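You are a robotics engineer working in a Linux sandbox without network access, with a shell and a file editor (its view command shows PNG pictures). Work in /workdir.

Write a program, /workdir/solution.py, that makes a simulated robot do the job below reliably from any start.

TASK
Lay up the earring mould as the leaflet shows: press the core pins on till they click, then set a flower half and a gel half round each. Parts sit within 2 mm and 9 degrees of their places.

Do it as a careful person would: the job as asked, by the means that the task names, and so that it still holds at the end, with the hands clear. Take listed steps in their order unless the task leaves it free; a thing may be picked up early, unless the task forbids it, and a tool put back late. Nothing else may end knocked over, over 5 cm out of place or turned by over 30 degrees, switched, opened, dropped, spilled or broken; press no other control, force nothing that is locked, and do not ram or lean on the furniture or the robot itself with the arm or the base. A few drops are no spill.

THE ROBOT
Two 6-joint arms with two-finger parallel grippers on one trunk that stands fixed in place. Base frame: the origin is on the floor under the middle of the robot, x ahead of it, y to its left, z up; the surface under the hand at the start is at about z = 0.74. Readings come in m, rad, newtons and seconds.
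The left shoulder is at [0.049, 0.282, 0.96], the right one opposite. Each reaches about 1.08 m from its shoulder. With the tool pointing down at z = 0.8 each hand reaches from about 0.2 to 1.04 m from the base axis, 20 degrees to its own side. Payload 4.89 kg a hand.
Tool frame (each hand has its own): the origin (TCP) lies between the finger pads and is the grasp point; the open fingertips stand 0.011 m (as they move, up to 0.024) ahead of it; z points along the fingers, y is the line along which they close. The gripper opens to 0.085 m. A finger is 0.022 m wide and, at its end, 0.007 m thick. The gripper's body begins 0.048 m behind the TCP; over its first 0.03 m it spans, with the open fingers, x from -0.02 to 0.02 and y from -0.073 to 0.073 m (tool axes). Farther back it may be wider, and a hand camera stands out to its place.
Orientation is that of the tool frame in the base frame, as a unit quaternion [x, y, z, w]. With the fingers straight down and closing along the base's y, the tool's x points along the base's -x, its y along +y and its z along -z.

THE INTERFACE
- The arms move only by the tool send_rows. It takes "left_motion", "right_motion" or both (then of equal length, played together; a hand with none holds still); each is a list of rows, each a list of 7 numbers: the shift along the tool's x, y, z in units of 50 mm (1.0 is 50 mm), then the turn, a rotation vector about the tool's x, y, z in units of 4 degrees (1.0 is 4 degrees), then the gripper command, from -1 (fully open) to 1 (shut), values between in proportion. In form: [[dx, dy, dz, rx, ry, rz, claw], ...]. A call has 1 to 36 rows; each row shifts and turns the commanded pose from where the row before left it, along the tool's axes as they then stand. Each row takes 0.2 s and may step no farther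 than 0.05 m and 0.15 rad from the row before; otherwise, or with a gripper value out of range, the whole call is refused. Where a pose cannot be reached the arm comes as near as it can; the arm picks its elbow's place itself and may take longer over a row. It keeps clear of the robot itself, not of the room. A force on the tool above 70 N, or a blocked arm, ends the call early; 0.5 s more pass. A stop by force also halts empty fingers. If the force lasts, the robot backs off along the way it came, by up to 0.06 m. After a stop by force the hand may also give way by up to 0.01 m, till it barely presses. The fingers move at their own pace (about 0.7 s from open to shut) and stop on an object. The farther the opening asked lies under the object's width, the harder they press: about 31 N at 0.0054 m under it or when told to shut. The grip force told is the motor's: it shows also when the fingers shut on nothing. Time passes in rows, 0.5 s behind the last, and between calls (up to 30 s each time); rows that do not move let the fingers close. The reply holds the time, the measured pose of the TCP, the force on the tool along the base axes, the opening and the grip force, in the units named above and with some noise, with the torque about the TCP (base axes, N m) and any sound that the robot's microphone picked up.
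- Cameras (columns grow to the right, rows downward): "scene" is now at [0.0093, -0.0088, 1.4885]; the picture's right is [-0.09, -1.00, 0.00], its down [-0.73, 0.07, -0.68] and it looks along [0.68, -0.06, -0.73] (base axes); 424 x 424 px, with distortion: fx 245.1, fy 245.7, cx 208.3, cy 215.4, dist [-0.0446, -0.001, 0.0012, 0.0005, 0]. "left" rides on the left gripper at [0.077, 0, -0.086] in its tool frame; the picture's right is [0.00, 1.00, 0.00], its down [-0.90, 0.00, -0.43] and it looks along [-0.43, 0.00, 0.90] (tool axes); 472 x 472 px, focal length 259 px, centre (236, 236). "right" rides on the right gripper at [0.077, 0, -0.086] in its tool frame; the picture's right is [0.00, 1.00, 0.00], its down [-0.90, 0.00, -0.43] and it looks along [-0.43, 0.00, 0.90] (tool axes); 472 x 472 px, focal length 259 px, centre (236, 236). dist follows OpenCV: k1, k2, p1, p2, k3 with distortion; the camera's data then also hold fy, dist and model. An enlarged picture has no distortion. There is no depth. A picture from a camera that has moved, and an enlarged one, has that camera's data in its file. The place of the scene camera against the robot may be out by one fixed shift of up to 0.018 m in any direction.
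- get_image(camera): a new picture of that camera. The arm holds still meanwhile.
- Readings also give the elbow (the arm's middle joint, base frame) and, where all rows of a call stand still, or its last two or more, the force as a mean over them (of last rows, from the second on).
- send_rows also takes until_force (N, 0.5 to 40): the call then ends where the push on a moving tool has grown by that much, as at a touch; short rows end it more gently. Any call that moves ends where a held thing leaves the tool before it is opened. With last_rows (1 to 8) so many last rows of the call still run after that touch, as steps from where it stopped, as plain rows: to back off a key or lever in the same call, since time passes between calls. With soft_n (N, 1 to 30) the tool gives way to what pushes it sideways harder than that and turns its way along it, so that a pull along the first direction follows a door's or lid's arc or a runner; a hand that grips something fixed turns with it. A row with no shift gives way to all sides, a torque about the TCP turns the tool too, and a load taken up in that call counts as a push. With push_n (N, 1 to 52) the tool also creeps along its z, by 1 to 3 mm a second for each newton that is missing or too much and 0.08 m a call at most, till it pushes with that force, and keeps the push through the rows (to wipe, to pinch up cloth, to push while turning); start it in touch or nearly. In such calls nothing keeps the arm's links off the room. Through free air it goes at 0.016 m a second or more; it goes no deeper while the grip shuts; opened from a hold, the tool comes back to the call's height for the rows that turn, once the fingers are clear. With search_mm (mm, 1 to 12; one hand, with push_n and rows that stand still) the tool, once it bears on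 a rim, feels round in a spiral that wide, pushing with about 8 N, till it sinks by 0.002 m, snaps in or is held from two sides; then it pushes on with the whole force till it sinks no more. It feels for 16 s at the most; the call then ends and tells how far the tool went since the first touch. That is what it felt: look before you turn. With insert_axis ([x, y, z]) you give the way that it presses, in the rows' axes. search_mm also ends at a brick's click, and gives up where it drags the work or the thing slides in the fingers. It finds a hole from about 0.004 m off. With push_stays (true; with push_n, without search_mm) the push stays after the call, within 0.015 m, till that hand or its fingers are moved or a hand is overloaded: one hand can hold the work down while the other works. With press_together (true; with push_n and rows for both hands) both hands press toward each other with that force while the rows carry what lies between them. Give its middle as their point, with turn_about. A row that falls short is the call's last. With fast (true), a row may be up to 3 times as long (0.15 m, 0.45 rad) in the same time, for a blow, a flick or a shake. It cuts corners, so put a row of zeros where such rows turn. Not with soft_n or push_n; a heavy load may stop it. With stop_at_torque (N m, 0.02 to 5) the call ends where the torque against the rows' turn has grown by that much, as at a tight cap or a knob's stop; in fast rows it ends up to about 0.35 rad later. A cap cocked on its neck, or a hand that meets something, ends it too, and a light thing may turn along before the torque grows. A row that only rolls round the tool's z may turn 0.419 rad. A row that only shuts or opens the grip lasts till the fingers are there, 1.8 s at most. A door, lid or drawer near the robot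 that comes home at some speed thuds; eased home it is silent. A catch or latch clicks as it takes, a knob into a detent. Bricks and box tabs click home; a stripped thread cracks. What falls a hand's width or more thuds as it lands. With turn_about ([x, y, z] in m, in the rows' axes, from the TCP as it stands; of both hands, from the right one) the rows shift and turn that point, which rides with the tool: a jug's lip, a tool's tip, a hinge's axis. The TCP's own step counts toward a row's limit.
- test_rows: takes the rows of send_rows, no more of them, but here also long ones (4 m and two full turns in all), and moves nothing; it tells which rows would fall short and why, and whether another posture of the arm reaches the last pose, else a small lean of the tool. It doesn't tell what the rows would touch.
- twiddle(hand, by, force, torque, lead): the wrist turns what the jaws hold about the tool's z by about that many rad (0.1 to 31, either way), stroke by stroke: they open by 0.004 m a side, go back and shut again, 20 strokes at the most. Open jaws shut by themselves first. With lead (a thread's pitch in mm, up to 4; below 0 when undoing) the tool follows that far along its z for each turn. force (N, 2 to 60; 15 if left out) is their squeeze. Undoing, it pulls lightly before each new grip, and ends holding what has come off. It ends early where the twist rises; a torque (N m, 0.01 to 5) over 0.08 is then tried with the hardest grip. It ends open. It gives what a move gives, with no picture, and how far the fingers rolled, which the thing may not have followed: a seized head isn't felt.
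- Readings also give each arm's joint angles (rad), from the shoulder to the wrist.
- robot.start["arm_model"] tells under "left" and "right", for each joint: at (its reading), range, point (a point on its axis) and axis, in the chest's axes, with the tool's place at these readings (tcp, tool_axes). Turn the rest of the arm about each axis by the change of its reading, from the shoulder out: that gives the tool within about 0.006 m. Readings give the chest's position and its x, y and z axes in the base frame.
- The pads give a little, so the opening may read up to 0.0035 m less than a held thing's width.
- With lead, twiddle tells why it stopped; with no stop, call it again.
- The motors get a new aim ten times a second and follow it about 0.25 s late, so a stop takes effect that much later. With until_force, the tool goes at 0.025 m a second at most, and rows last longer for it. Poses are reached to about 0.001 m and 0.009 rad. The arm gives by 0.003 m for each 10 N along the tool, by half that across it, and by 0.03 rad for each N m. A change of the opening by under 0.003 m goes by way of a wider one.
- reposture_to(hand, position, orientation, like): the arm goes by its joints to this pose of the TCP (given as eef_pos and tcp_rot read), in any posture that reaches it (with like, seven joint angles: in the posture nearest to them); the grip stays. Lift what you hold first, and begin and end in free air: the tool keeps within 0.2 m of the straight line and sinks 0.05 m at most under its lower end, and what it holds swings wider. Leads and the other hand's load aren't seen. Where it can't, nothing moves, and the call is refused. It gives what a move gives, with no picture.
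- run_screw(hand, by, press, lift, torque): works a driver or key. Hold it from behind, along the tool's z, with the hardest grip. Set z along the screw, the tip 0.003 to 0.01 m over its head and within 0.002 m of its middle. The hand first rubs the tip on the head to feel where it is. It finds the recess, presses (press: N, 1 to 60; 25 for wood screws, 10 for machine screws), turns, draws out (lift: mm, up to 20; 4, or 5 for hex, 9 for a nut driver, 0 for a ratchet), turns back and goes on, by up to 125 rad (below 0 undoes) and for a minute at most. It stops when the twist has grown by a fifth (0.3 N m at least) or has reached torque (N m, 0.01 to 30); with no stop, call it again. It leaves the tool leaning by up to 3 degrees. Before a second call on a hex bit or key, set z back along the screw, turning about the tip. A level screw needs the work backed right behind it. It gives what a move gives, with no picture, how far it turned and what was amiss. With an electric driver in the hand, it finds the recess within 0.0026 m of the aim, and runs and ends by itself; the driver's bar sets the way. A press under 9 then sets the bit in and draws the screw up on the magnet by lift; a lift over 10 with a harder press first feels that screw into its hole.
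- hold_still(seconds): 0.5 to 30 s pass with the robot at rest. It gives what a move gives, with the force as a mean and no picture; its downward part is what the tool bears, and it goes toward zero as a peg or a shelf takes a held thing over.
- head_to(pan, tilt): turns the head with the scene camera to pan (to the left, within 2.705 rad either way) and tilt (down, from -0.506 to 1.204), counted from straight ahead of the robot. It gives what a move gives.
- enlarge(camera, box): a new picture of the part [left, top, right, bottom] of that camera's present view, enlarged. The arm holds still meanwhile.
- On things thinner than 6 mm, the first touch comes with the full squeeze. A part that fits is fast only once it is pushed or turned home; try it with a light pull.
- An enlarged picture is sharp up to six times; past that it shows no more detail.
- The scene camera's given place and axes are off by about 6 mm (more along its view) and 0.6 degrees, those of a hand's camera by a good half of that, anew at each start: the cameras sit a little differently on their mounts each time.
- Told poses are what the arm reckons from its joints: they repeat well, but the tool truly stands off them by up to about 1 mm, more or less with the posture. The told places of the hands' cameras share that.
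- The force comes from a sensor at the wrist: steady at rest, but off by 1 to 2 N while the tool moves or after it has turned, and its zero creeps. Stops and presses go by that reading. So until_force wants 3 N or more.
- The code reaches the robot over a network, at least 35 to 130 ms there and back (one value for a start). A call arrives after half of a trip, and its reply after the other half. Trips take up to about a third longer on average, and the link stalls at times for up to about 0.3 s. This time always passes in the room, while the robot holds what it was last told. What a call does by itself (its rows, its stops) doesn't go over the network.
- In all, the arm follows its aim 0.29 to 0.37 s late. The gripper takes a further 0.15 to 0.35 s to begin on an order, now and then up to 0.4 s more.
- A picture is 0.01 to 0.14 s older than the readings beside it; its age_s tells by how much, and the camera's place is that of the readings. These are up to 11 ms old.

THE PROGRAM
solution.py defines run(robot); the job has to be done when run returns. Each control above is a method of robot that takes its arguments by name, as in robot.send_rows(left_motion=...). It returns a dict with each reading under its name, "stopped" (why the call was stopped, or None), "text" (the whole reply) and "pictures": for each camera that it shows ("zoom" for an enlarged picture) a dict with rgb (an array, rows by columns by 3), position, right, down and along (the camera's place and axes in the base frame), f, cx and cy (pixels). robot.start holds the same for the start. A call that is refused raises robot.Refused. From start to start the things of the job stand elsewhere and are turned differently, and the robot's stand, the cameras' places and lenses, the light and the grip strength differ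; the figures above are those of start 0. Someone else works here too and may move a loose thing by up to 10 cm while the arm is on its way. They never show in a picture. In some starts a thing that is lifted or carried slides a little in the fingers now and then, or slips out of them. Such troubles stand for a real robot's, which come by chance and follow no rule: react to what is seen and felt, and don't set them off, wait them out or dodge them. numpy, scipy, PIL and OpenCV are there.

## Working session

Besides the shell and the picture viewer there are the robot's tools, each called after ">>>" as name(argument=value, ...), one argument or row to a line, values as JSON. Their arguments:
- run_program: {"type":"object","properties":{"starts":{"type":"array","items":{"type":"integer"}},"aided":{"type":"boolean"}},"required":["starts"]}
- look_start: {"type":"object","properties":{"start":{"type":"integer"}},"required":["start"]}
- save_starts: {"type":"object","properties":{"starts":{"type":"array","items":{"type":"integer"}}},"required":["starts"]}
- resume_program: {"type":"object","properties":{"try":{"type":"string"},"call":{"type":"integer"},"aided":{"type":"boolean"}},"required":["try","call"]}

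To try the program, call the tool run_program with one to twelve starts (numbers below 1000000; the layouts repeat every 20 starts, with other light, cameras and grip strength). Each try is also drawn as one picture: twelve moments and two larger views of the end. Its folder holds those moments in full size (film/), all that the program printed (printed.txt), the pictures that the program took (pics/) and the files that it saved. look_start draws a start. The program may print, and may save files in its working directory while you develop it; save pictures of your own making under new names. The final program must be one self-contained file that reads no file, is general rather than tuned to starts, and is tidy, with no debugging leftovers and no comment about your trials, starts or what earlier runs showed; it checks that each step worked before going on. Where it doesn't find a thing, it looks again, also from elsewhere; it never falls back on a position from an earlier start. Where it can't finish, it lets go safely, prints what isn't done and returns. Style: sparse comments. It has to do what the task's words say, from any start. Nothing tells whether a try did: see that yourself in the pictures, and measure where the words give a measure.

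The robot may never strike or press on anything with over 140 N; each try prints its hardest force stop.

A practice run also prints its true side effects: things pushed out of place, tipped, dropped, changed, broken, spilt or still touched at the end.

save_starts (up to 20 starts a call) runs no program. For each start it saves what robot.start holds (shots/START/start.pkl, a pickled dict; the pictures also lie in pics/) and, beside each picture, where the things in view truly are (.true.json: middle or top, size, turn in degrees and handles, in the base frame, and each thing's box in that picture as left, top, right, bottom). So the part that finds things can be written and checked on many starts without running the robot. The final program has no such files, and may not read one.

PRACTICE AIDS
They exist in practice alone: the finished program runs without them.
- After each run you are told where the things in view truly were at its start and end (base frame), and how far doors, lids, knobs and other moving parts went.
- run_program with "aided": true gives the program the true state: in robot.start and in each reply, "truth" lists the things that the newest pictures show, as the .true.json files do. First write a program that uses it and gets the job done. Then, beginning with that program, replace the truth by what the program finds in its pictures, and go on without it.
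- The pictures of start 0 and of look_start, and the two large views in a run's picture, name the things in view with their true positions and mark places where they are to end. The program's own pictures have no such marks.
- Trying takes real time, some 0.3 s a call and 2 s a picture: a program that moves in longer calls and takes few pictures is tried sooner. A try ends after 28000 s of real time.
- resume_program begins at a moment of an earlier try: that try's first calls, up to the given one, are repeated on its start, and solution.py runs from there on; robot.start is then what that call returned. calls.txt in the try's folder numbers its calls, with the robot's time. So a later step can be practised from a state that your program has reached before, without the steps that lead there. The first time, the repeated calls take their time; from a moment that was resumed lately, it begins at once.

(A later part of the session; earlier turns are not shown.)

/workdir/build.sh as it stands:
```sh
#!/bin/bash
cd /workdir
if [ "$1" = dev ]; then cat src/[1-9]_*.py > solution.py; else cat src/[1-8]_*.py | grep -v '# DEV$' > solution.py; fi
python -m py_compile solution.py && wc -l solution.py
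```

```bash
cd /workdir && cat src/2_arm.py src/9_dev.py
```

```text
# ---------------------------------------------------------------- cameras and arms

class Stuck(Exception):
    """The job cannot go on."""


def down(yaw, pitch=0.0):
    """Tool axes with the fingers down. At yaw 0 the camera is on the robot's side of the hand."""
    return turn("z", yaw) @ turn("y", 180 + pitch)


def fingertip(width):
    """How far the fingertips stand ahead of the TCP at this opening."""
    return np.interp(width / MM, (0, 11, 22, 34, 45, 60, 85), (24.4, 24.3, 23.8, 22.9, 21.7, 19, 11)) * MM


class Camera:
    def __init__(self, robot, name):
        self.robot, self.name, self.lens = robot, name, robot.start["pictures"][name]
        self.mount, self.cast, self.mould = np.zeros(6), np.zeros(3), None

    def sight(self, point):
        """A point in the camera's own axes."""
        axes = np.array([self.lens[key] for key in ("right", "down", "along")])
        return axes @ (point - self.lens["position"])

    def look(self, point, span):
        """An enlarged view of what lies round the point, about span wide."""
        own, size = self.sight(point), np.array(self.lens["rgb"].shape[1::-1])
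        scale = self.lens["f"] / max(own[2], 0.02)
        half = min(scale * span, size.min()) / 2
        middle = np.clip(scale * own[:2] + (self.lens["cx"], self.lens["cy"]), half, size - half)
        box = [int(round(edge)) for edge in (*(middle - half), *(middle + half))]
        return View(self.robot.enlarge(camera=self.name, box=box)["pictures"]["zoom"], self.mount, self.cast)


class Head(Camera):
    def face(self, point):
        way = point - self.lens["position"]
        self.robot.head_to(pan=float(np.arctan2(way[1], way[0])),
                           tilt=min(float(np.arctan2(-way[2], np.hypot(*way[:2]))), 1.2))
        self.lens = self.robot.get_image(camera=self.name)["pictures"][self.name]
        return View(self.lens, self.mount, self.cast)


class Arm(Camera):
    def __init__(self, robot, name):
        super().__init__(robot, name)
        self.root = np.add(robot.start["chest position"], robot.start["arm_model"][name]["point"][0])
        self.read(robot.start)
        self.aim, self.aim_rot, self.gap = self.pos, self.rot, self.width
        self.held = None

    def read(self, reply):
        self.pos = np.array(reply[self.name + "_eef_pos"])
        self.rot = Rot.from_quat(reply[self.name + "_tcp_rot"]).as_matrix()
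        self.width = reply[self.name + "_gripper_width"]
        self.clicked = bool(re.search("^heard:.*(snap|click)", reply["text"], re.MULTILINE))
        return reply["stopped"]

    def sight(self, point):
        return ((point - self.pos) @ self.rot - LENS_AT) @ LENS_AXES

    def rows(self, goal, goal_rot, step):
        """Rows that lead straight to a pose; turns never go round the back of the wrist."""
        pos, rot, rows = self.aim, self.aim_rot, []
        start, end = (np.r_[p, Rot.from_matrix(r @ down(0).T).as_rotvec()]
                      for p, r in ((pos, rot), (goal, goal_rot)))
        shift, spin = np.linalg.norm((end - start).reshape(2, 3), axis=1)
        for between in np.linspace(start, end, 2 + int(max(shift / step, spin / 0.145)))[1:]:
            axes = Rot.from_rotvec(between[3:]).as_matrix() @ down(0)
            rows.append([*((between[:3] - pos) @ rot / 0.05),
                         *(Rot.from_matrix(rot.T @ axes).as_rotvec(degrees=True) / 4),
                         np.clip(1 - self.gap / 0.0425, -1, 1)])
            pos, rot = between[:3], axes
        return np.array(rows).tolist()

    def move(self, *poses, gap=None, step=0.04, **options):
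        """Go through the poses, each a position and tool axes. Returns why it stopped, if it did."""
        self.gap = self.gap if gap is None else gap
        stopped = None
        for pos, rot in poses:
            rows = self.rows(pos, rot, step)
            while rows and not stopped:
                stopped = self.read(self.robot.send_rows(**{self.name + "_motion": rows[:36]}, **options))
                rows = rows[36:]
            shift, spin = self.pos - pos, Rot.from_matrix(self.rot @ rot.T).as_rotvec()
            if not stopped and (np.linalg.norm(shift) > 3 * MM or np.linalg.norm(spin) > 0.03):
                stopped = "short of its aim"
            # The commanded pose is not told: reckon it, and let the readings draw it along.
            share = 1.0 if stopped or "push_n" in options else 0.2
            self.aim, self.aim_rot = pos + share * shift, Rot.from_rotvec(share * spin).as_matrix() @ rot
            if stopped:
                break
        return stopped

    def grip(self, gap):
        self.move((self.aim, self.aim_rot), gap=gap)

    def drawn_in(self, pos):
        """The nearest place at the same height that the hand reaches with its fingers down."""
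        rise = pos[2] + 0.242 - self.root[2]
        reach = np.hypot(np.sqrt(0.805 ** 2 - rise ** 2) + 0.1, 0.14)
        return pos + (self.root - pos) * (1, 1, 0) * max(0, 1 - reach / apart(pos, self.root))

    def travel(self, pos, rot, gap=None, step=0.04):
        """Rise to the higher of the two ends, cross over and come down."""
        top = max(self.aim[2], pos[2])
        route = [(self.drawn_in(np.r_[end[:2], top]), axes)
                 for end, axes in ((self.aim, self.aim_rot), (pos, rot)) if top > end[2] + 3 * MM]
        return self.move(*route, (pos, rot), gap=gap, step=step)

    def lower(self, pos, force):
        """Move on to pos, or till something is touched."""
        return self.move((pos, self.aim_rot), step=2 * MM, until_force=force)

    def park(self):
        home = np.array([0.5, 1.15 * self.root[1], TABLE_Z + 0.32])
        if np.linalg.norm(self.pos - home) > 0.01 and self.travel(home, down(0)):
            raise Stuck(f"the {self.name} arm cannot get out of the way")

    @property
    def tool(self):
        return Thing("tool", self.pos, self.rot)

    def pose_for(self, goal):
        """The tool's pose that brings the held part to the goal."""
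        rot = goal.rot @ self.held.rot.T
        return goal.pos - rot @ self.held.pos, rot


# ================================================================ DEV HARNESS
import pickle, traceback, time, sys
np.set_printoptions(suppress=True, linewidth=250, precision=2)
OUT = open('out.txt', 'w'); LOG = []
def P(*a): print(*a, file=OUT, flush=True)
def mm(v): return np.round(np.asarray(v) * 1000, 1).tolist()
def show(t): return None if t is None else f"{t.kind}@{mm(t.middle)} h{bearing(t.rot[:, 2 if t.kind == 'pin' else 0]):.1f} t{t.tilt:.1f} m{t.match:.2f}"
Thing.__repr__ = show
def callers():
    f, names = sys._getframe(2), []
    while f and f.f_code.co_name != 'run':
        if f.f_code.co_name not in ('move', 'look', 'wrapped', '<genexpr>', '<listcomp>'): names.append(f.f_code.co_name)
        f = f.f_back
    return '<'.join(names[:2])
class Spy:
    def __init__(s, robot):
        s.robot, s.start, s.Refused, s.n = robot, dict(robot.start), robot.Refused, 0
    def __getattr__(s, name):
        def call(**k):
            r = getattr(s.robot, name)(**k); s.n += 1; who = callers()
            if name in ('enlarge', 'get_image'):
                pic = list(r['pictures'].values())[0]
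                LOG.append(dict(tag=who, cam=k['camera'], pic=pic, truth=r.get('truth'), fits=[], call=s.n))
                P(f'  #{s.n} pic {len(LOG) - 1} {who}')
            elif name == 'send_rows':
                side = 'left' if 'left_motion' in k else 'right'
                extra = [l[:170] for l in r['text'].split('\n') if not l.startswith(('left_', 'right_', 'left joints', 'right joints', 'chest', 'head ', 'clock', 'truth'))]
                e = Rot.from_matrix(Rot.from_quat(r[side + '_tcp_rot']).as_matrix() @ down(0).T).as_euler('ZYX', degrees=True)
                P(f"  #{s.n} t{r['clock']} {side[0]} {who}", mm(r[side + '_eef_pos']), np.round(e, 1).tolist(), 'F', np.asarray(r[side + '_ft_force']).tolist(), 'w', mm(r[side + '_gripper_width']), r[side + '_gripper_force'], {a: b for a, b in k.items() if 'motion' not in a} or '', extra or '')
            return r
        return call
def trace_fn(owner, name):
    fn = owner[name] if isinstance(owner, dict) else getattr(owner, name)
    def wrapped(*a, **k):
        if not isinstance(owner, dict): P('>', name, *[x.name if isinstance(x, Camera) else mm(x) if isinstance(x, np.ndarray) and x.ndim == 1 else x for x in a[1:] if not (isinstance(x, np.ndarray) and x.ndim > 1)])
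        res = fn(*a, **k)
        things = [t for t in (res if isinstance(res, (list, tuple)) else [res]) if isinstance(t, Thing)]
        for v in [x for x in (a[0] if isinstance(a[0], list) else a[:1]) if isinstance(x, View)]:
            for l in LOG[::-1]:
                if l['pic'] is v.picture:
                    if name == 'confirm': l['fits'] = sorted(l['fits'] * l.get('conf', 0) + [(t.kind, t.pos, t.rot, t.match) for t in things], key=lambda f: -f[3])[:1]; l['conf'] = 1; break
                    l['fits'] += [(t.kind, t.pos, t.rot, t.match) for t in things]
                    l.setdefault('args', []).append((name, [(x.kind, x.pos, x.rot) if isinstance(x, Thing) else [(y.kind, y.pos, y.rot, 0, y.sunk) for y in x] if isinstance(x, list) else x for x in a[1:] if not callable(x)]))
                    break
        P('<', name, res if things or not isinstance(res, (np.ndarray, tuple)) else '')
        return res
    if isinstance(owner, dict): owner[name] = wrapped
    else: setattr(owner, name, wrapped)
for name in ('fit_mould', 'find_parts', 'fit_held', 'confirm'):
    if name in globals(): trace_fn(globals(), name)
if 'Job' in globals():
    for name in ('survey', 'sweep', 'calibrate', 'fill', 'locate', 'pick', 'press_pin', 'set_half', 'set_aside', 'search', 'measure'):
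        if hasattr(Job, name): trace_fn(Job, name)
_look = Camera.look
def look(self, point, span):
    v = _look(self, point, span); LOG[-1].update(eye=v.eye, axes=v.axes, cast=v.cast, point=point, span=span, mould=self.mould and (self.mould.pos, self.mould.rot)); return v
Camera.look = look
import builtins, collections
SAID = collections.Counter()
def print(text): SAID[text[:150].replace('Trying again: ', '')] += 1
real_run = run
def run(robot):
    t0 = time.process_time()
    try:
        real_run(Spy(robot))
    except Exception:
        P(traceback.format_exc()); builtins.print(traceback.format_exc()[-700:])
    finally:
        builtins.print(dict(SAID))
        for l in LOG:
            l['pic'] = dict(l['pic'], rgb=cv2.imencode('.png', l['pic']['rgb'])[1])
        pickle.dump(LOG, open('log.pkl', 'wb')); P('cpu', time.process_time() - t0)
```

```bash
cd /workdir && sed -n 1,330p src/3_job.py
```

```text
# ---------------------------------------------------------------- the job

STEPS = ("pin", "flower", "gel")
KINDS = ("pin", "flower", *GELS)
HOVER, CARRY = 38 * MM, 25 * MM
REACH, YAW_LIMIT = 0.91, 115
TRIES = 45
# The board, the stops and the mould in the mould's frame: front, back, half width, top.
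BLOCKS = ((-0.116, 0.416, 0.351, BOARD), (-0.094, 0.094, 0.046, PEDESTAL),
          (-0.06, 0.06, 0.074, PEDESTAL), (-0.085, 0.085, 0.065, 0.0))


class Mishap(Exception):
    """A step went wrong in a way that another try can mend."""


@dataclass
class Grip:
    """Where the fingertips go, the tool's axes, the part's width there and the opening before."""
    tips: np.ndarray
    rot: np.ndarray
    width: float
    gap: float
    cost: float = 0.0


def yaw_of(rot):
    return wrap(bearing(rot[:, 1]) - 90)


def seatable(part, rot):
    """Whether a part taken with these tool axes can go straight into the mould."""
    return part.tilt < 8 and (part.kind == "pin" or abs(part.rot[:, 1] @ rot[:, 1]) > 0.99)


def pinch(skin):
    """How closing pads meet these points, given from the fingertips: the width and how unsure it is."""
    def between(margin):
        return skin[(np.abs(skin[:, 0]) < 11 * MM - margin) & (skin[:, 2] < -margin)]

    held, core = between(0), between(1.5 * MM)
    if len(held) < 4:
        return 0.0, 100.0
    width = np.ptp(held[:, 1])
    one, other = (held[side * held[:, 1] > (side * held[:, 1]).max() - 0.25 * MM][:, ::2] for side in (1, -1))
    skew = np.linalg.norm(one[:, None] - other, axis=2).min() / (width + 10 * MM)
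    wedge = (width - np.ptp(core[:, 1])) / MM if len(core) else 4
    return width, 25 * skew + 2 * min(wedge, 4)


class Job:
    def __init__(self, robot):
        self.head = Head(robot, "scene")
        self.arms = [Arm(robot, name) for name in ("right", "left")]
        self.arm = self.mould = self.colours = self.urgent = None
        self.parts, self.pedestals, self.failed, self.done = [], [], [], set()
        self.searches = 0

    def place(self, step, cell):
        """Where a step's part belongs: flowers on the inner side of the pin, gels by their dot."""
        side = CELLS[cell][1] * (1 if step == "gel" else -1)
        kind = self.colours[cell] if step == "gel" else step
        sunk = -FLOOR * (step != "pin" or ("flower", cell) in self.done)
        return self.mould.carry(Thing(kind, STUDS[cell] + FLOOR * UP, turn("z", 90 * side), sunk=sunk))

    def placed(self):
        return [self.place(*key) for key in self.done]

    def undone(self):
        return [key for key in product(STEPS, range(len(CELLS))) if key not in self.done]

    def nearest_arm(self, point):
        return min(self.arms, key=lambda arm: apart(arm.root, point))

    def hover(self, point, rot, gap, height=HOVER):
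        """Bring the empty hand's fingertips above the point, this high over the mould."""
        pos = np.r_[point[:2], self.mould.pos[2] + height] - rot[:, 2] * fingertip(gap)
        stopped = self.arm.travel(self.arm.drawn_in(pos), rot, gap=gap)
        if stopped:
            raise Mishap(f"the arm was {stopped}")

    # ------------------------------------------------------------ finding things

    def find_mould(self):
        for spot in ((0.65, 0), (0.55, -0.35), (0.55, 0.35)):
            for guess in mould_guesses(self.head.face(np.r_[spot, TABLE_Z])):
                self.head.face(guess.pos)
                view = self.head.look(guess.pos, 0.32)
                mould = fit_mould(view, (mould_guesses(view) or [guess])[0], 6)
                if mould.match > 0.55:
                    self.head.cast = self.head.cast + np.median(dot_tones(view, mould)[1], 0) * (0, 1, 1)
                    return replace(mould, rot=turn("z", mould.heading))
        raise Stuck("the mould is not in sight")

    def loose_parts(self, view, mould, centre, reach, kinds, tumbled):
        """The parts in a view that are not laid up yet; mould is where that camera has it."""
        known = [mould.carry(self.mould.relate(part)) for part in self.placed()]
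        found = distinct([mould.relate(part) for kind in kinds
                          for part in find_parts(view, kind, centre, reach, known, kind in tumbled)])
        return [self.mould.carry(part) for part in found if TABLE - 5 * MM < part.middle[2] < 30 * MM
                and (part.middle[0] < 0.215 or abs(part.middle[1]) > 0.25)]

    def survey(self, missing=(), wide=False):
        """List the loose parts with the scene camera; the missing kinds may lie any way up."""
        for arm in self.arms:
            arm.park()
        seen = self.find_mould()
        if not self.head.mould or apart(seen.pos, self.head.mould.pos) > 0.015:
            self.head.mould = self.mould = seen
            for arm in self.arms:
                arm.mould = None
        tiles = grid((0, -0.3), (0, 0.29, -0.29, 0.55, -0.55)) if wide else grid([0], (0, 0.29, -0.29))
        self.parts = distinct([part for centre in seen.to_base(tiles) for part in self.loose_parts(
            self.head.look(centre, 0.36), seen, centre, 0.24, KINDS, missing)])

    def sweep(self, kinds, yaw):
        """Look for parts from above, with the hand cameras."""
        for own in grid((0, -0.19, 0.13), (0, -0.17, 0.17, -0.33, 0.33)):
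            self.use(self.nearest_arm(self.mould.to_base(own)))
            centre = self.mould.to_base(own + PEDESTAL * UP)
            self.hover(centre - 0.04 * down(yaw)[:, 0], down(yaw), 0.085, 0.12)
            found = self.loose_parts(self.arm.look(centre, 0.22), self.mould, centre, 0.13, kinds, kinds)
            self.parts = distinct(self.parts + found)
            if any(part.match > 0.72 for part in found):
                return

    def search(self, kinds):
        self.searches += 1
        if self.searches > 5:
            raise Stuck(f"no loose {' or '.join(sorted(kinds))} part is to be found")
        if self.searches in (1, 3):
            self.survey(kinds, wide=self.searches > 1)
        else:
            self.sweep(kinds, {2: 0, 4: 80, 5: -80}[self.searches])

    def calibrate(self, arm):
        """Find the mould and the hand camera's mount together, from four stands, and read the dots."""
        views, pixels, tones = [], [], []
        outward = bearing(self.mould.pos - arm.root)
        for side, ahead, inward, height in ((-1, 0.07, 0.09, 0.14), (-1, 0.03, 0, 0.06),
                                            (1, 0.03, 0, 0.06), (1, 0, 0.09, 0.14)):
            rot = down(outward + 90 * side)
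            self.hover(self.mould.pos - ahead * rot[:, 0] + inward * down(outward)[:, 0], rot, 0.085, height)
            view = arm.look(self.mould.pos, 0.22)
            fit = fit_mould(view, self.mould, 2)
            if fit.match < 0.55:
                raise Mishap(f"the {arm.name} hand's camera does not make out the mould")
            self.mould = replace(fit, rot=turn("z", fit.heading))
            views.append(view)
            pixels.append([view.project(find_dot(view, dot)) for dot in fit.to_base(DOTS)])
            tones.append(dot_tones(view, fit))

        def misfit(x):
            dots = x[6:9] + DOTS @ turn("z", np.degrees(x[9])).T
            errors = np.array([View(view.picture, x, 0).project(dots) for view in views]) - pixels
            return np.r_[np.nan_to_num(errors).ravel(), 20 * (x[:6] - arm.mount)]

        start = np.r_[arm.mount, self.mould.pos, np.radians(self.mould.heading)]
        x = least_squares(misfit, start, loss="soft_l1", f_scale=0.5, x_scale=MM).x
        self.mould = Thing("mould", x[6:9], turn("z", np.degrees(x[9])))
        # Pictures leave open how far the camera is behind the fingertips; a touch settles it.
        rise = self.feel(self.mould.to_base((-0.026, 0, 0)), rot, 11 * MM, 20 * MM) - x[8]
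        P('  cal', mm(x), np.abs(misfit(x)).max(), np.isnan(pixels).sum() // 2, 'rise', mm(rise))  # DEV
        arm.mount = x[:6] - np.r_[rise * LENS_AXES[2], 0, 0, 0]
        arm.mould = replace(self.mould, pos=x[6:9] + rise * UP)
        dots, white = np.median(tones, axis=0)
        arm.cast = arm.cast + np.median(white, axis=0) * (0, 1, 1)
        self.colours = self.colours or min(
            permutations(GELS * 2), key=lambda kinds: sum(map(hue_gap, dots, kinds)))

    def feel(self, point, rot, gap, slack):
        """The height at which the fingertips meet something, within slack of the point's."""
        arm, pos = self.arm, point + fingertip(gap) * UP
        self.hover(point, rot, gap)
        arm.move((pos + slack * UP, rot), step=10 * MM)
        touched = arm.lower(pos - slack * UP, force=4)
        height = arm.pos[2] - fingertip(arm.width)
        self.let_go()
        if not touched:
            raise Mishap("the fingers felt nothing where something should be")
        return height

    def use(self, arm):
        for other in self.arms:
            if other is not arm:
                other.park()
        self.arm = arm
        if not arm.mould:
            self.calibrate(arm)
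        self.mould = arm.mould

    def track_mould(self, view):
        """Follow the mould's play between its stops by the dots in view."""
        shifts = np.array([find_dot(view, dot) - dot for dot in self.mould.to_base(DOTS)])
        if np.isnan(shifts).all():
            self.arm.mould = self.head.mould = None
            raise Mishap("the mould is not where it was")
        P('  dots', mm(shifts[~np.isnan(shifts[:, 0]), :2]))  # DEV
        self.mould = self.arm.mould = replace(self.mould, pos=self.mould.pos + np.nanmedian(shifts, axis=0))

    def inspect(self, part, span):
        """The loose part of this kind that is now at or near the part's place, and the view of it."""
        view = self.arm.look(part.middle, span)
        found = self.loose_parts(view, self.mould, part.middle, 0.65 * span, [part.kind], [part.kind])
        found = [new for new in found
                 if not any(coincide(new, other) for other in self.parts if other is not part)]
        return max(found, default=None, key=lambda new: new.match - apart(new.middle, part.middle)), view

    def locate(self, part):
        """Hover over a part till a close look finds it right under the hand."""
        for _ in range(4):
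            rot = self.plan_grip(part).rot
            self.hover(part.middle, rot, 50 * MM)
            for span in (0.07, 0.16, 0.3):
                seen, view = self.inspect(part, span)
                if seen:
                    break
            if seen and span < 0.1 and apart(seen.middle, part.middle) < 15 * MM:
                return self.note(part, self.measure(seen, view))
            part = self.note(part, seen)
        self.note(part, None)

    def note(self, old, new):
        self.parts = [part for part in self.parts if part is not old] + [new] * bool(new)
        self.urgent = new
        if not new:
            raise Mishap(f"the {old.kind} part is not where it was")
        return new

    def measure(self, part, view):
        """Settle a part's pose: by the level it stands on, or else by a look from another side."""
        levels = self.mould.pos[2] + np.array([TABLE, BOARD, PEDESTAL, 0])
        rise, ray = min(levels - part.pos[2], key=abs), part.middle - view.eye
        if part.tilt < 1 and abs(rise) < 2 * MM and part.match > 0.75:
            return replace(part, pos=part.pos + ray * rise / ray[2])
        yaw = yaw_of(self.arm.rot)
        self.hover(part.middle, down(yaw - np.copysign(90, yaw)), 50 * MM)
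        other = self.arm.look(part.middle, 0.07)
        found = self.loose_parts(other, self.mould, part.middle, 0.04, [part.kind], [part.kind])
        part = best_of([confirm([view, other], part)] + [confirm([other, view], new) for new in found])
        return part if part.match > 0.55 else None

    # ------------------------------------------------------------ taking and putting down

    def relief(self, part):
        """A function that tells how high things stand round a part, but for the part itself."""
        bumps = [(*self.mould.to_base((*spot[:2], PEDESTAL)), 11 * MM) for spot in self.pedestals]
        for thing in self.parts + self.placed():
            if thing is not part and apart(thing.middle, part.middle) < 0.07:
                core = thing.to_base(SPINE if thing.kind == "pin" else FACE[1]) + 2.7 * MM * UP
                bumps += [(*spot, 2.5 * MM) for spot in thing.skin[::3]] + [(*spot, 4 * MM) for spot in core]
        bumps = np.reshape(bumps, (-1, 4))

        def highest(points):
            x, y, _ = self.mould.to_own(points).T
            tops = [top for front, back, half_width, top in BLOCKS
                    if ((x > front) & (x < back) & (np.abs(y) < half_width)).any()]
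            met = (np.linalg.norm(points[:, None, :2] - bumps[:, :2], axis=2) < bumps[:, 3]).any(0)
            return max([self.mould.pos[2] + max([TABLE] + tops), *bumps[met, 2]])

        return highest

    def plan_grip(self, part):
        """The surest grip from above that meets nothing else and has not failed before."""
        skin, highest, grips = part.skin, self.relief(part), []
        deepest = max(skin[:, 2].min() + 1.3 * MM, skin[:, 2].max() - 12.5 * MM)
        if part.kind == "pin":
            centre, natural = part.middle, bearing(part.rot[:, 2]) if abs(part.tilt - 90) < 80 else 0
        else:
            centre, natural = part.to_base((3 * MM, 0, THICKNESS / 2)), yaw_of(part.rot) + 180
        for turned, shift, room in product(range(-180, 180, 15), range(-12, 13, 3), (5, 2)):
            rot = down(natural + turned)
            if abs(yaw_of(rot)) > YAW_LIMIT:
                continue
            own = (skin - centre) @ rot - (shift * MM, 0, 0)
            across = own[np.abs(own[:, 0]) < 12 * MM, 1]
            if len(across) < 20:
                continue
            tips = centre + rot @ (shift * MM, (across.min() + across.max()) / 2, 0)
            gap = np.ptp(across) + 2 * room * MM
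            swept = np.linspace(np.ptp(across) / 2 + MM, gap / 2 + 8 * MM, 4)
            soles = tips + grid(np.linspace(-11.5, 11.5, 7) * MM, np.r_[swept, -swept]) @ rot.T
            tips[2] = max(deepest, highest(soles) + 0.4 * MM)
            width, cost = pinch((skin - tips) @ rot)
            hand = self.mould.to_own(tips + grid((-0.02, 0.07), (-0.06, 0.06)) @ rot.T)
            cost += 100 * max(0, hand[:, 0].max() - 0.22, np.abs(hand[:, 1]).max() - 0.41)
            cost += 0.5 * (tips[2] - deepest) / MM + abs(shift) / 6 + abs(turned) / 400 - room / 10
            cost += sum(4 for old in self.failed
                        if apart(old.tips, tips) < 7 * MM and abs(old.rot[:, 1] @ rot[:, 1]) > 0.95)
            grips.append(Grip(tips, rot, width, gap, cost - 2 * seatable(part, rot)))
        return min(grips, key=lambda grip: grip.cost)

    def take(self, part, grip):
        arm, rot = self.arm, grip.rot
        pos = grip.tips - rot[:, 2] * fingertip(grip.width)
        P('  grip', mm(grip.tips), round(yaw_of(rot)), mm([grip.width, grip.gap]), round(grip.cost, 1))  # DEV
        self.failed.append(grip)
        self.hover(grip.tips, rot, grip.gap)
        if arm.move((pos, rot), step=5 * MM, until_force=5):
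            if arm.pos[2] > pos[2] + 2 * MM:
                raise Mishap("the fingers met something on the way down")
            arm.move((arm.pos + 0.5 * MM * UP, rot))
        arm.grip(grip.width - 5 * MM if grip.width > 30 * MM else 0)
        if arm.width < arm.gap + 2 * MM or arm.width > grip.width + 3 * MM:
            arm.grip(grip.gap)
            raise Mishap(f"the fingers did not close on the {part.kind} part")
        if part.kind == "pin" and part.tilt < 8:
            part = replace(part, rot=part.rot @ turn("z", yaw_of(rot) - part.heading))
        arm.held = arm.tool.relate(replace(part, pos=part.pos + rot[:, 1] * ((arm.pos - pos) @ rot[:, 1])))
        self.parts = [other for other in self.parts if not coincide(other, part)]
        arm.move((arm.aim + 12 * MM * UP, rot), step=6 * MM)
        self.check_hold()
        self.failed.pop()

    def check_hold(self):
        arm = self.arm
        if arm.width < arm.gap + 1.5 * MM:
            part, arm.held = arm.tool.carry(arm.held), None
            self.note(None, centred(part.kind, np.r_[part.middle[:2], self.mould.pos[2] + PEDESTAL], part.rot))
            raise Mishap(f"the {part.kind} part slipped out of the fingers")

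    def underside(self, rot):
        """How far the fingers or the held part reach below the TCP with these tool axes."""
        soles = grid((-11 * MM, 11 * MM), np.array([-1, 1]) * (self.arm.width / 2 + 7 * MM))
        return -(np.vstack([soles + fingertip(self.arm.width) * UP, self.arm.held.skin]) @ rot[2]).min()

    def carry(self, pos, rot):
        """Bring the held part, clear of the pins, to above this pose of the tool."""
```

```bash
cd /workdir && sed -n 331,800p src/3_job.py
```

```text
        arm = self.arm
        height = self.mould.pos[2] + CARRY + max(self.underside(rot), self.underside(arm.rot))
        stopped = arm.travel(np.r_[pos[:2], height], rot, step=0.025)
        self.check_hold()
        if stopped:
            raise Mishap(f"the arm was {stopped}")

    def let_go(self):
        arm = self.arm
        if arm.held:
            arm.grip(arm.width + 7 * MM)
            arm.held = None
        height = self.mould.pos[2] + HOVER + fingertip(arm.width)
        if arm.aim[2] < height - 2 * MM:
            arm.move((np.r_[arm.aim[:2], height], arm.aim_rot))

    def free_spot(self):
        """A bare place on the table in front of the board."""
        def rating(spot):
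            room = min([apart(spot + (ahead, 0, 0), part.middle)
                        for part in self.parts for ahead in (0, 0.06)] + [0.1])
            return room - 0.05 * apart(spot, self.arm.pos)

        return max(self.mould.to_base(grid([-0.21], np.linspace(-0.2, 0.3, 11)) + TABLE * UP), key=rating)

    def put_down(self, rot):
        """Set the held part down on the bare table, with the tool's axes as given."""
        arm, spot = self.arm, self.free_spot()
        pos = np.r_[(spot - rot @ arm.held.middle)[:2], spot[2] + self.underside(rot)]
        self.carry(pos, rot)
        arm.move((pos + 12 * MM * UP, rot), step=0.015)
        self.check_hold()
        arm.lower(pos - 5 * MM * UP, force=3)
        self.note(None, squared(arm.tool.carry(arm.held)))
        self.let_go()

    def set_aside(self):
        """Put the held part down so that it is a step nearer to standing the right way up."""
        part = Thing("tool", np.zeros(3), down(0)).carry(self.arm.held)
        top = part.rot[:, 2] * (-1 if part.kind in GELS and part.tilt > 90 else 1)
        tilt, axis = angle_between(top, UP), np.cross(top, UP)
        axis = axis / np.linalg.norm(axis) if np.linalg.norm(axis) > 0.01 else np.array([0, 1, 0])
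        if part.kind == "pin" and 35 < tilt < 150:
            yaw, lean = -bearing(top), 0
        elif part.kind == "flower" and tilt > 105:
            yaw, lean = wrap(180 - part.heading), max(tilt - 180, -30)
        else:
            yaw, lean = yaw_of(self.arm.rot), min(tilt, 32)
        lean = Rot.from_rotvec(np.radians(lean) * axis).as_matrix()
        self.put_down(turn("z", np.clip(yaw, -YAW_LIMIT, YAW_LIMIT)) @ lean @ down(0))

    def swing_up(self, part):
        """Raise a lying pin or an overturned flower half, if it lies ready for that in the open."""
        if part.kind == "pin" and abs(part.tilt - 90) < 10:
            heading, nip, width = bearing(part.rot[:, 2]), part.to_base(14 * MM * UP), 11.2 * MM
        elif part.kind == "flower" and part.tilt > 170:
            heading, nip, width = wrap(part.heading + 180), part.to_base((3 * MM, 0, 0)), 35.4 * MM
        else:
            return False
        if abs(heading) > 40 or self.mould.to_own(part.middle)[0] > -0.18:
            return False
        rot = down(heading, 52)
        corner = np.r_[nip[:2], self.mould.pos[2] + TABLE + 0.7 * MM]
        self.take(part, Grip(corner + 11 * MM * rot[:, 0], rot, width, width + 10 * MM))
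        self.put_down(down(heading, 52 - 90))
        return True

    # ------------------------------------------------------------ laying up

    def aim_at(self, step, cell):
        """Carry the part over its place and measure both; returns the tool's pose that seats it."""
        arm = self.arm

        def seating():
            place = self.place(step, cell)
            return arm.pose_for(replace(place, rot=np.eye(3)) if step == "pin" else place)

        self.carry(*seating())
        self.track_mould(arm.look(self.place(step, cell).pos + 0.02 * arm.rot[:, 0], 0.17))
        part = arm.tool.carry(arm.held)
        seen = fit_held(arm.look(part.middle, 0.06), part, arm.rot)
        P('  held', part.kind, mm(arm.tool.relate(seen).pos - arm.held.pos), Rot.from_matrix(arm.tool.relate(seen).rot @ arm.held.rot.T).as_rotvec(degrees=True), round(seen.match, 2))  # DEV
        if seen.match > 0.5:
            arm.held = arm.tool.relate(seen)
        if seen.match <= 0.5 or seen.tilt > 15:
            raise Mishap(f"the {part.kind} part has slid in the fingers")
        return seating()

    def press_pin(self, cell):
        arm = self.arm
        pos, rot = self.aim_at("pin", cell)
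        arm.move((pos + 12 * MM * UP, rot), step=10 * MM)
        self.check_hold()
        arm.lower(pos - 6 * MM * UP, force=8)
        self.check_hold()
        P('  press', mm(arm.pos - pos), arm.clicked)  # DEV
        if not arm.clicked:
            arm.move((arm.aim, rot), push_n=15, search_mm=4)
            self.check_hold()
            P('  search', mm(arm.pos - pos), arm.clicked)  # DEV
        if not arm.clicked:
            raise Mishap("the pin did not click")

    def set_half(self, step, cell):
        """Lower the half beside the pin, slide its notch up to the pin and sink it into the cavity."""
        arm = self.arm
        pos, rot = self.aim_at(step, cell)
        aside = 3 * MM * self.place(step, cell).rot[:, 0]
        arm.move((np.r_[(pos + aside)[:2], arm.aim[2]], rot), (pos + aside + 11 * MM * UP, rot),
                 (pos + 9 * MM * UP, rot), step=6 * MM)
        self.check_hold()
        arm.lower(pos - MM * UP, force=3)
        P('  off', mm(arm.pos - pos))  # DEV

    def is_down(self, step, cell):
        """Pat the half with the fingertips astride the pin, and feel whether it is on the floor."""
        top = self.place(step, cell).to_base((9 * MM, 0, THICKNESS))
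        rot = self.mould.rot @ down(np.copysign(90, yaw_of(self.arm.rot)))
        height = self.feel(top, rot, 17 * MM, 12 * MM) - top[2]
        P('  pat', mm(height))  # DEV
        return height < 1.2 * MM

    def is_seated(self, view, step, cell):
        place = self.place(step, cell)
        seen = refine([view], place, (MM, MM, 0), (0, 0, 4))
        turned = 0 if step == "pin" else abs(wrap(seen.heading - place.heading))
        P('  seat', step, cell, mm(seen.middle - place.middle)[:2], round(turned, 1), round(seen.match, 2), has_colour(view, seen))  # DEV
        return (seen.match > 0.5 and apart(seen.middle, place.middle) < 1.5 * MM and turned < 6
                and has_colour(view, seen))

    def fill(self, step, cell, part):
        arm = self.arm
        part = self.locate(part)
        self.searches = 0
        if self.swing_up(part):
            return
        grip = self.plan_grip(part)
        self.take(part, grip)
        if not seatable(part, grip.rot) or apart(arm.root, self.place(step, cell).pos) > REACH:
            return self.set_aside()
        if step == "pin":
            self.press_pin(cell)
        else:
            self.set_half(step, cell)
        self.let_go()
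        place = self.place(step, cell)
        if (step == "pin" or self.is_down(step, cell)) \
                and self.is_seated(arm.look(place.middle, 0.07), step, cell):
            self.done.add((step, cell))
        else:
            self.note(None, replace(place, sunk=0))
            raise Mishap(f"the {place.kind} part does not sit in its place")

    def choose(self, step, cells):
        """The part to take next, with the arm and the cell that suit it best."""
        def stretch(way):
            arm, part, cell = way
            place = self.place(step, cell).pos
            far = max(apart(arm.root, part.middle), apart(arm.root, place), 0.86)
            return far + 0.02 * (arm is not self.arm) + 0.01 * apart(part.middle, place)

        def priority(way):
            arm, part, _ = way
            return (part is self.urgent, part.match > 0.65, part.tilt < 20,
                    arm is not self.nearest_arm(self.mould.pos), stretch(way))

        ways = [[(arm, part, cell) for arm in self.arms for cell in cells
                 if self.place(step, cell).kind == part.kind] for part in self.parts]
        return max((min(options, key=stretch) for options in ways if options), default=None, key=priority)

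    def audit(self):
        """Look over the whole mould, and strike off what does not sit in its place."""
        self.use(self.nearest_arm(self.mould.pos))
        doubted = set(self.done)
        for yaw in (0, 90, -90):
            if doubted:
                self.hover(self.mould.pos - 0.02 * down(yaw)[:, 0], down(yaw), 0.085, 0.08)
                view = self.arm.look(self.mould.pos, 0.17)
                self.track_mould(view)
                doubted = {key for key in doubted if not self.is_seated(view, *key)}
        P('  audit', doubted)  # DEV
        self.done -= doubted

    def advance(self):
        """Get one part nearer to its place."""
        if not self.head.mould:
            self.survey()
            self.pedestals = self.pedestals or [
                self.mould.to_own(part.middle) for part in self.parts if part.kind != "pin"]
        if not self.colours:
            self.use(self.nearest_arm(self.mould.pos))
            self.parts = [self.mould.carry(self.head.mould.relate(part)) for part in self.parts]
        step = self.undone()[0][0]
        cells = [cell for other, cell in self.undone() if other == step]
        way = self.choose(step, cells)
        if not way:
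            return self.search({self.place(step, cell).kind for cell in cells})
        arm, part, cell = way
        self.use(arm)
        self.fill(step, cell, part)
        if all((step, cell) in self.done for cell in cells):
            self.audit()

    def clear_hand(self):
        if self.arm:
            with suppress(Mishap):
                if self.arm.held:
                    self.set_aside()
            self.let_go()

    def lay_up(self):
        for _ in range(TRIES):
            try:
                self.advance()
            except Mishap as mishap:
                print(f"Trying again: {mishap}.")
                P('MISHAP', mishap)  # DEV
                self.clear_hand()
            if not self.undone():
                return
        raise Stuck("too many tries went wrong")


def run(robot):
    job = Job(robot)
    try:
        job.lay_up()
        print("The mould is laid up.")
    except (Stuck, robot.Refused) as reason:
        missing = ", ".join(f"{step} {cell + 1}" for step, cell in job.undone())
        print(f"Stopped: {reason}. Not done, by cavity: {missing}.")
    with suppress(Stuck, robot.Refused):
        job.clear_hand()
        for arm in job.arms:
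            arm.park()
```

```bash
cd /workdir && ./build.sh dev && cat lm.py dev.py && ls runs
```

```text
1250 solution.py
exec(open('dev.py').read())
# lm.py cols size regex(on "index tag") run...
cols,size,rx=int(sys.argv[1]),int(sys.argv[2]),sys.argv[3];ims=[]
for d in sys.argv[4:]:
    for i,l in enumerate(load(d)):
        if re.search(rx,f"{i} {l['tag']}"):
            ims.append(overlay(view(l),[] if os.environ.get('RAW') else fits(l),1,f"{d.split('start')[-1]}:{i} {l['tag']}"))
print(len(ims));montage(ims[:int(os.environ.get('N',40))],cols,size)
import pickle,glob,time,sys,json,re,os
for _f in sorted(glob.glob('src/[1-8]_*.py')): exec(open(_f).read())
np.set_printoptions(suppress=True,linewidth=200,precision=2)
def mm(v): return np.round(np.asarray(v)*1000,1).tolist()
def show(t): return f"{t.kind}@{mm(t.middle)} h{bearing(t.rot[:, 2 if t.kind == 'pin' else 0]):.1f} t{t.tilt:.1f} m{t.match:.2f}"
Thing.__repr__=show
def load(d):
    L=pickle.load(open(d+'/log.pkl','rb'))
    for l in L:
        if 'pic' in l and l['pic']['rgb'].ndim<3: l['pic']['rgb']=cv2.imdecode(l['pic']['rgb'],1)
    return L
def view(l):
    v=View(l['pic'],np.zeros(6),l.get('cast',np.zeros(3)))
    if 'eye' in l: v.eye,v.axes=l['eye'],l['axes']
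    return v
def fits(l): return [Thing(*f) for f in l['fits']]
def overlay(v,things,k=1,label=''):
    im=cv2.resize(np.ascontiguousarray(v.picture['rgb'][...,::-1]),None,fx=k,fy=k,interpolation=cv2.INTER_CUBIC)
    for t in things:
        for u in (v.trace(t)[1]+.5)*k-.5: cv2.circle(im,tuple(int(a) for a in np.round(u*16)),12,(0,255,255),-1,cv2.LINE_AA,4)
        u=v.project(t.middle)*k;cv2.putText(im,f'{t.kind[:4]} {t.match:.2f}'+(f' t{t.tilt:.0f}' if t.tilt>2 else ''),(int(u[0])-25,int(u[1])-18),0,.4*k,(0,0,255),1)
    cv2.putText(im,label,(3,16*k),0,.55*k,(0,255,0),1+(k>1))
    return im
def montage(ims,cols,size,out='m.png'):
    ims=[cv2.resize(i,(size,size),interpolation=cv2.INTER_AREA) for i in ims]
    while len(ims)%cols: ims.append(np.zeros_like(ims[0]))
    cv2.imwrite(out,np.vstack([np.hstack(ims[i:i+cols]) for i in range(0,len(ims),cols)]))
002_start0
003_start0
004_start5
005_start5
006_start5
007_start8
008_start8
009_start0
009_start2
009_start3
011_start0
011_start1
011_start2
011_start3
011_start4
011_start5
011_start6
011_start7
011_start8
011_start9
012_start0
012_start1
012_start2
012_start5
```

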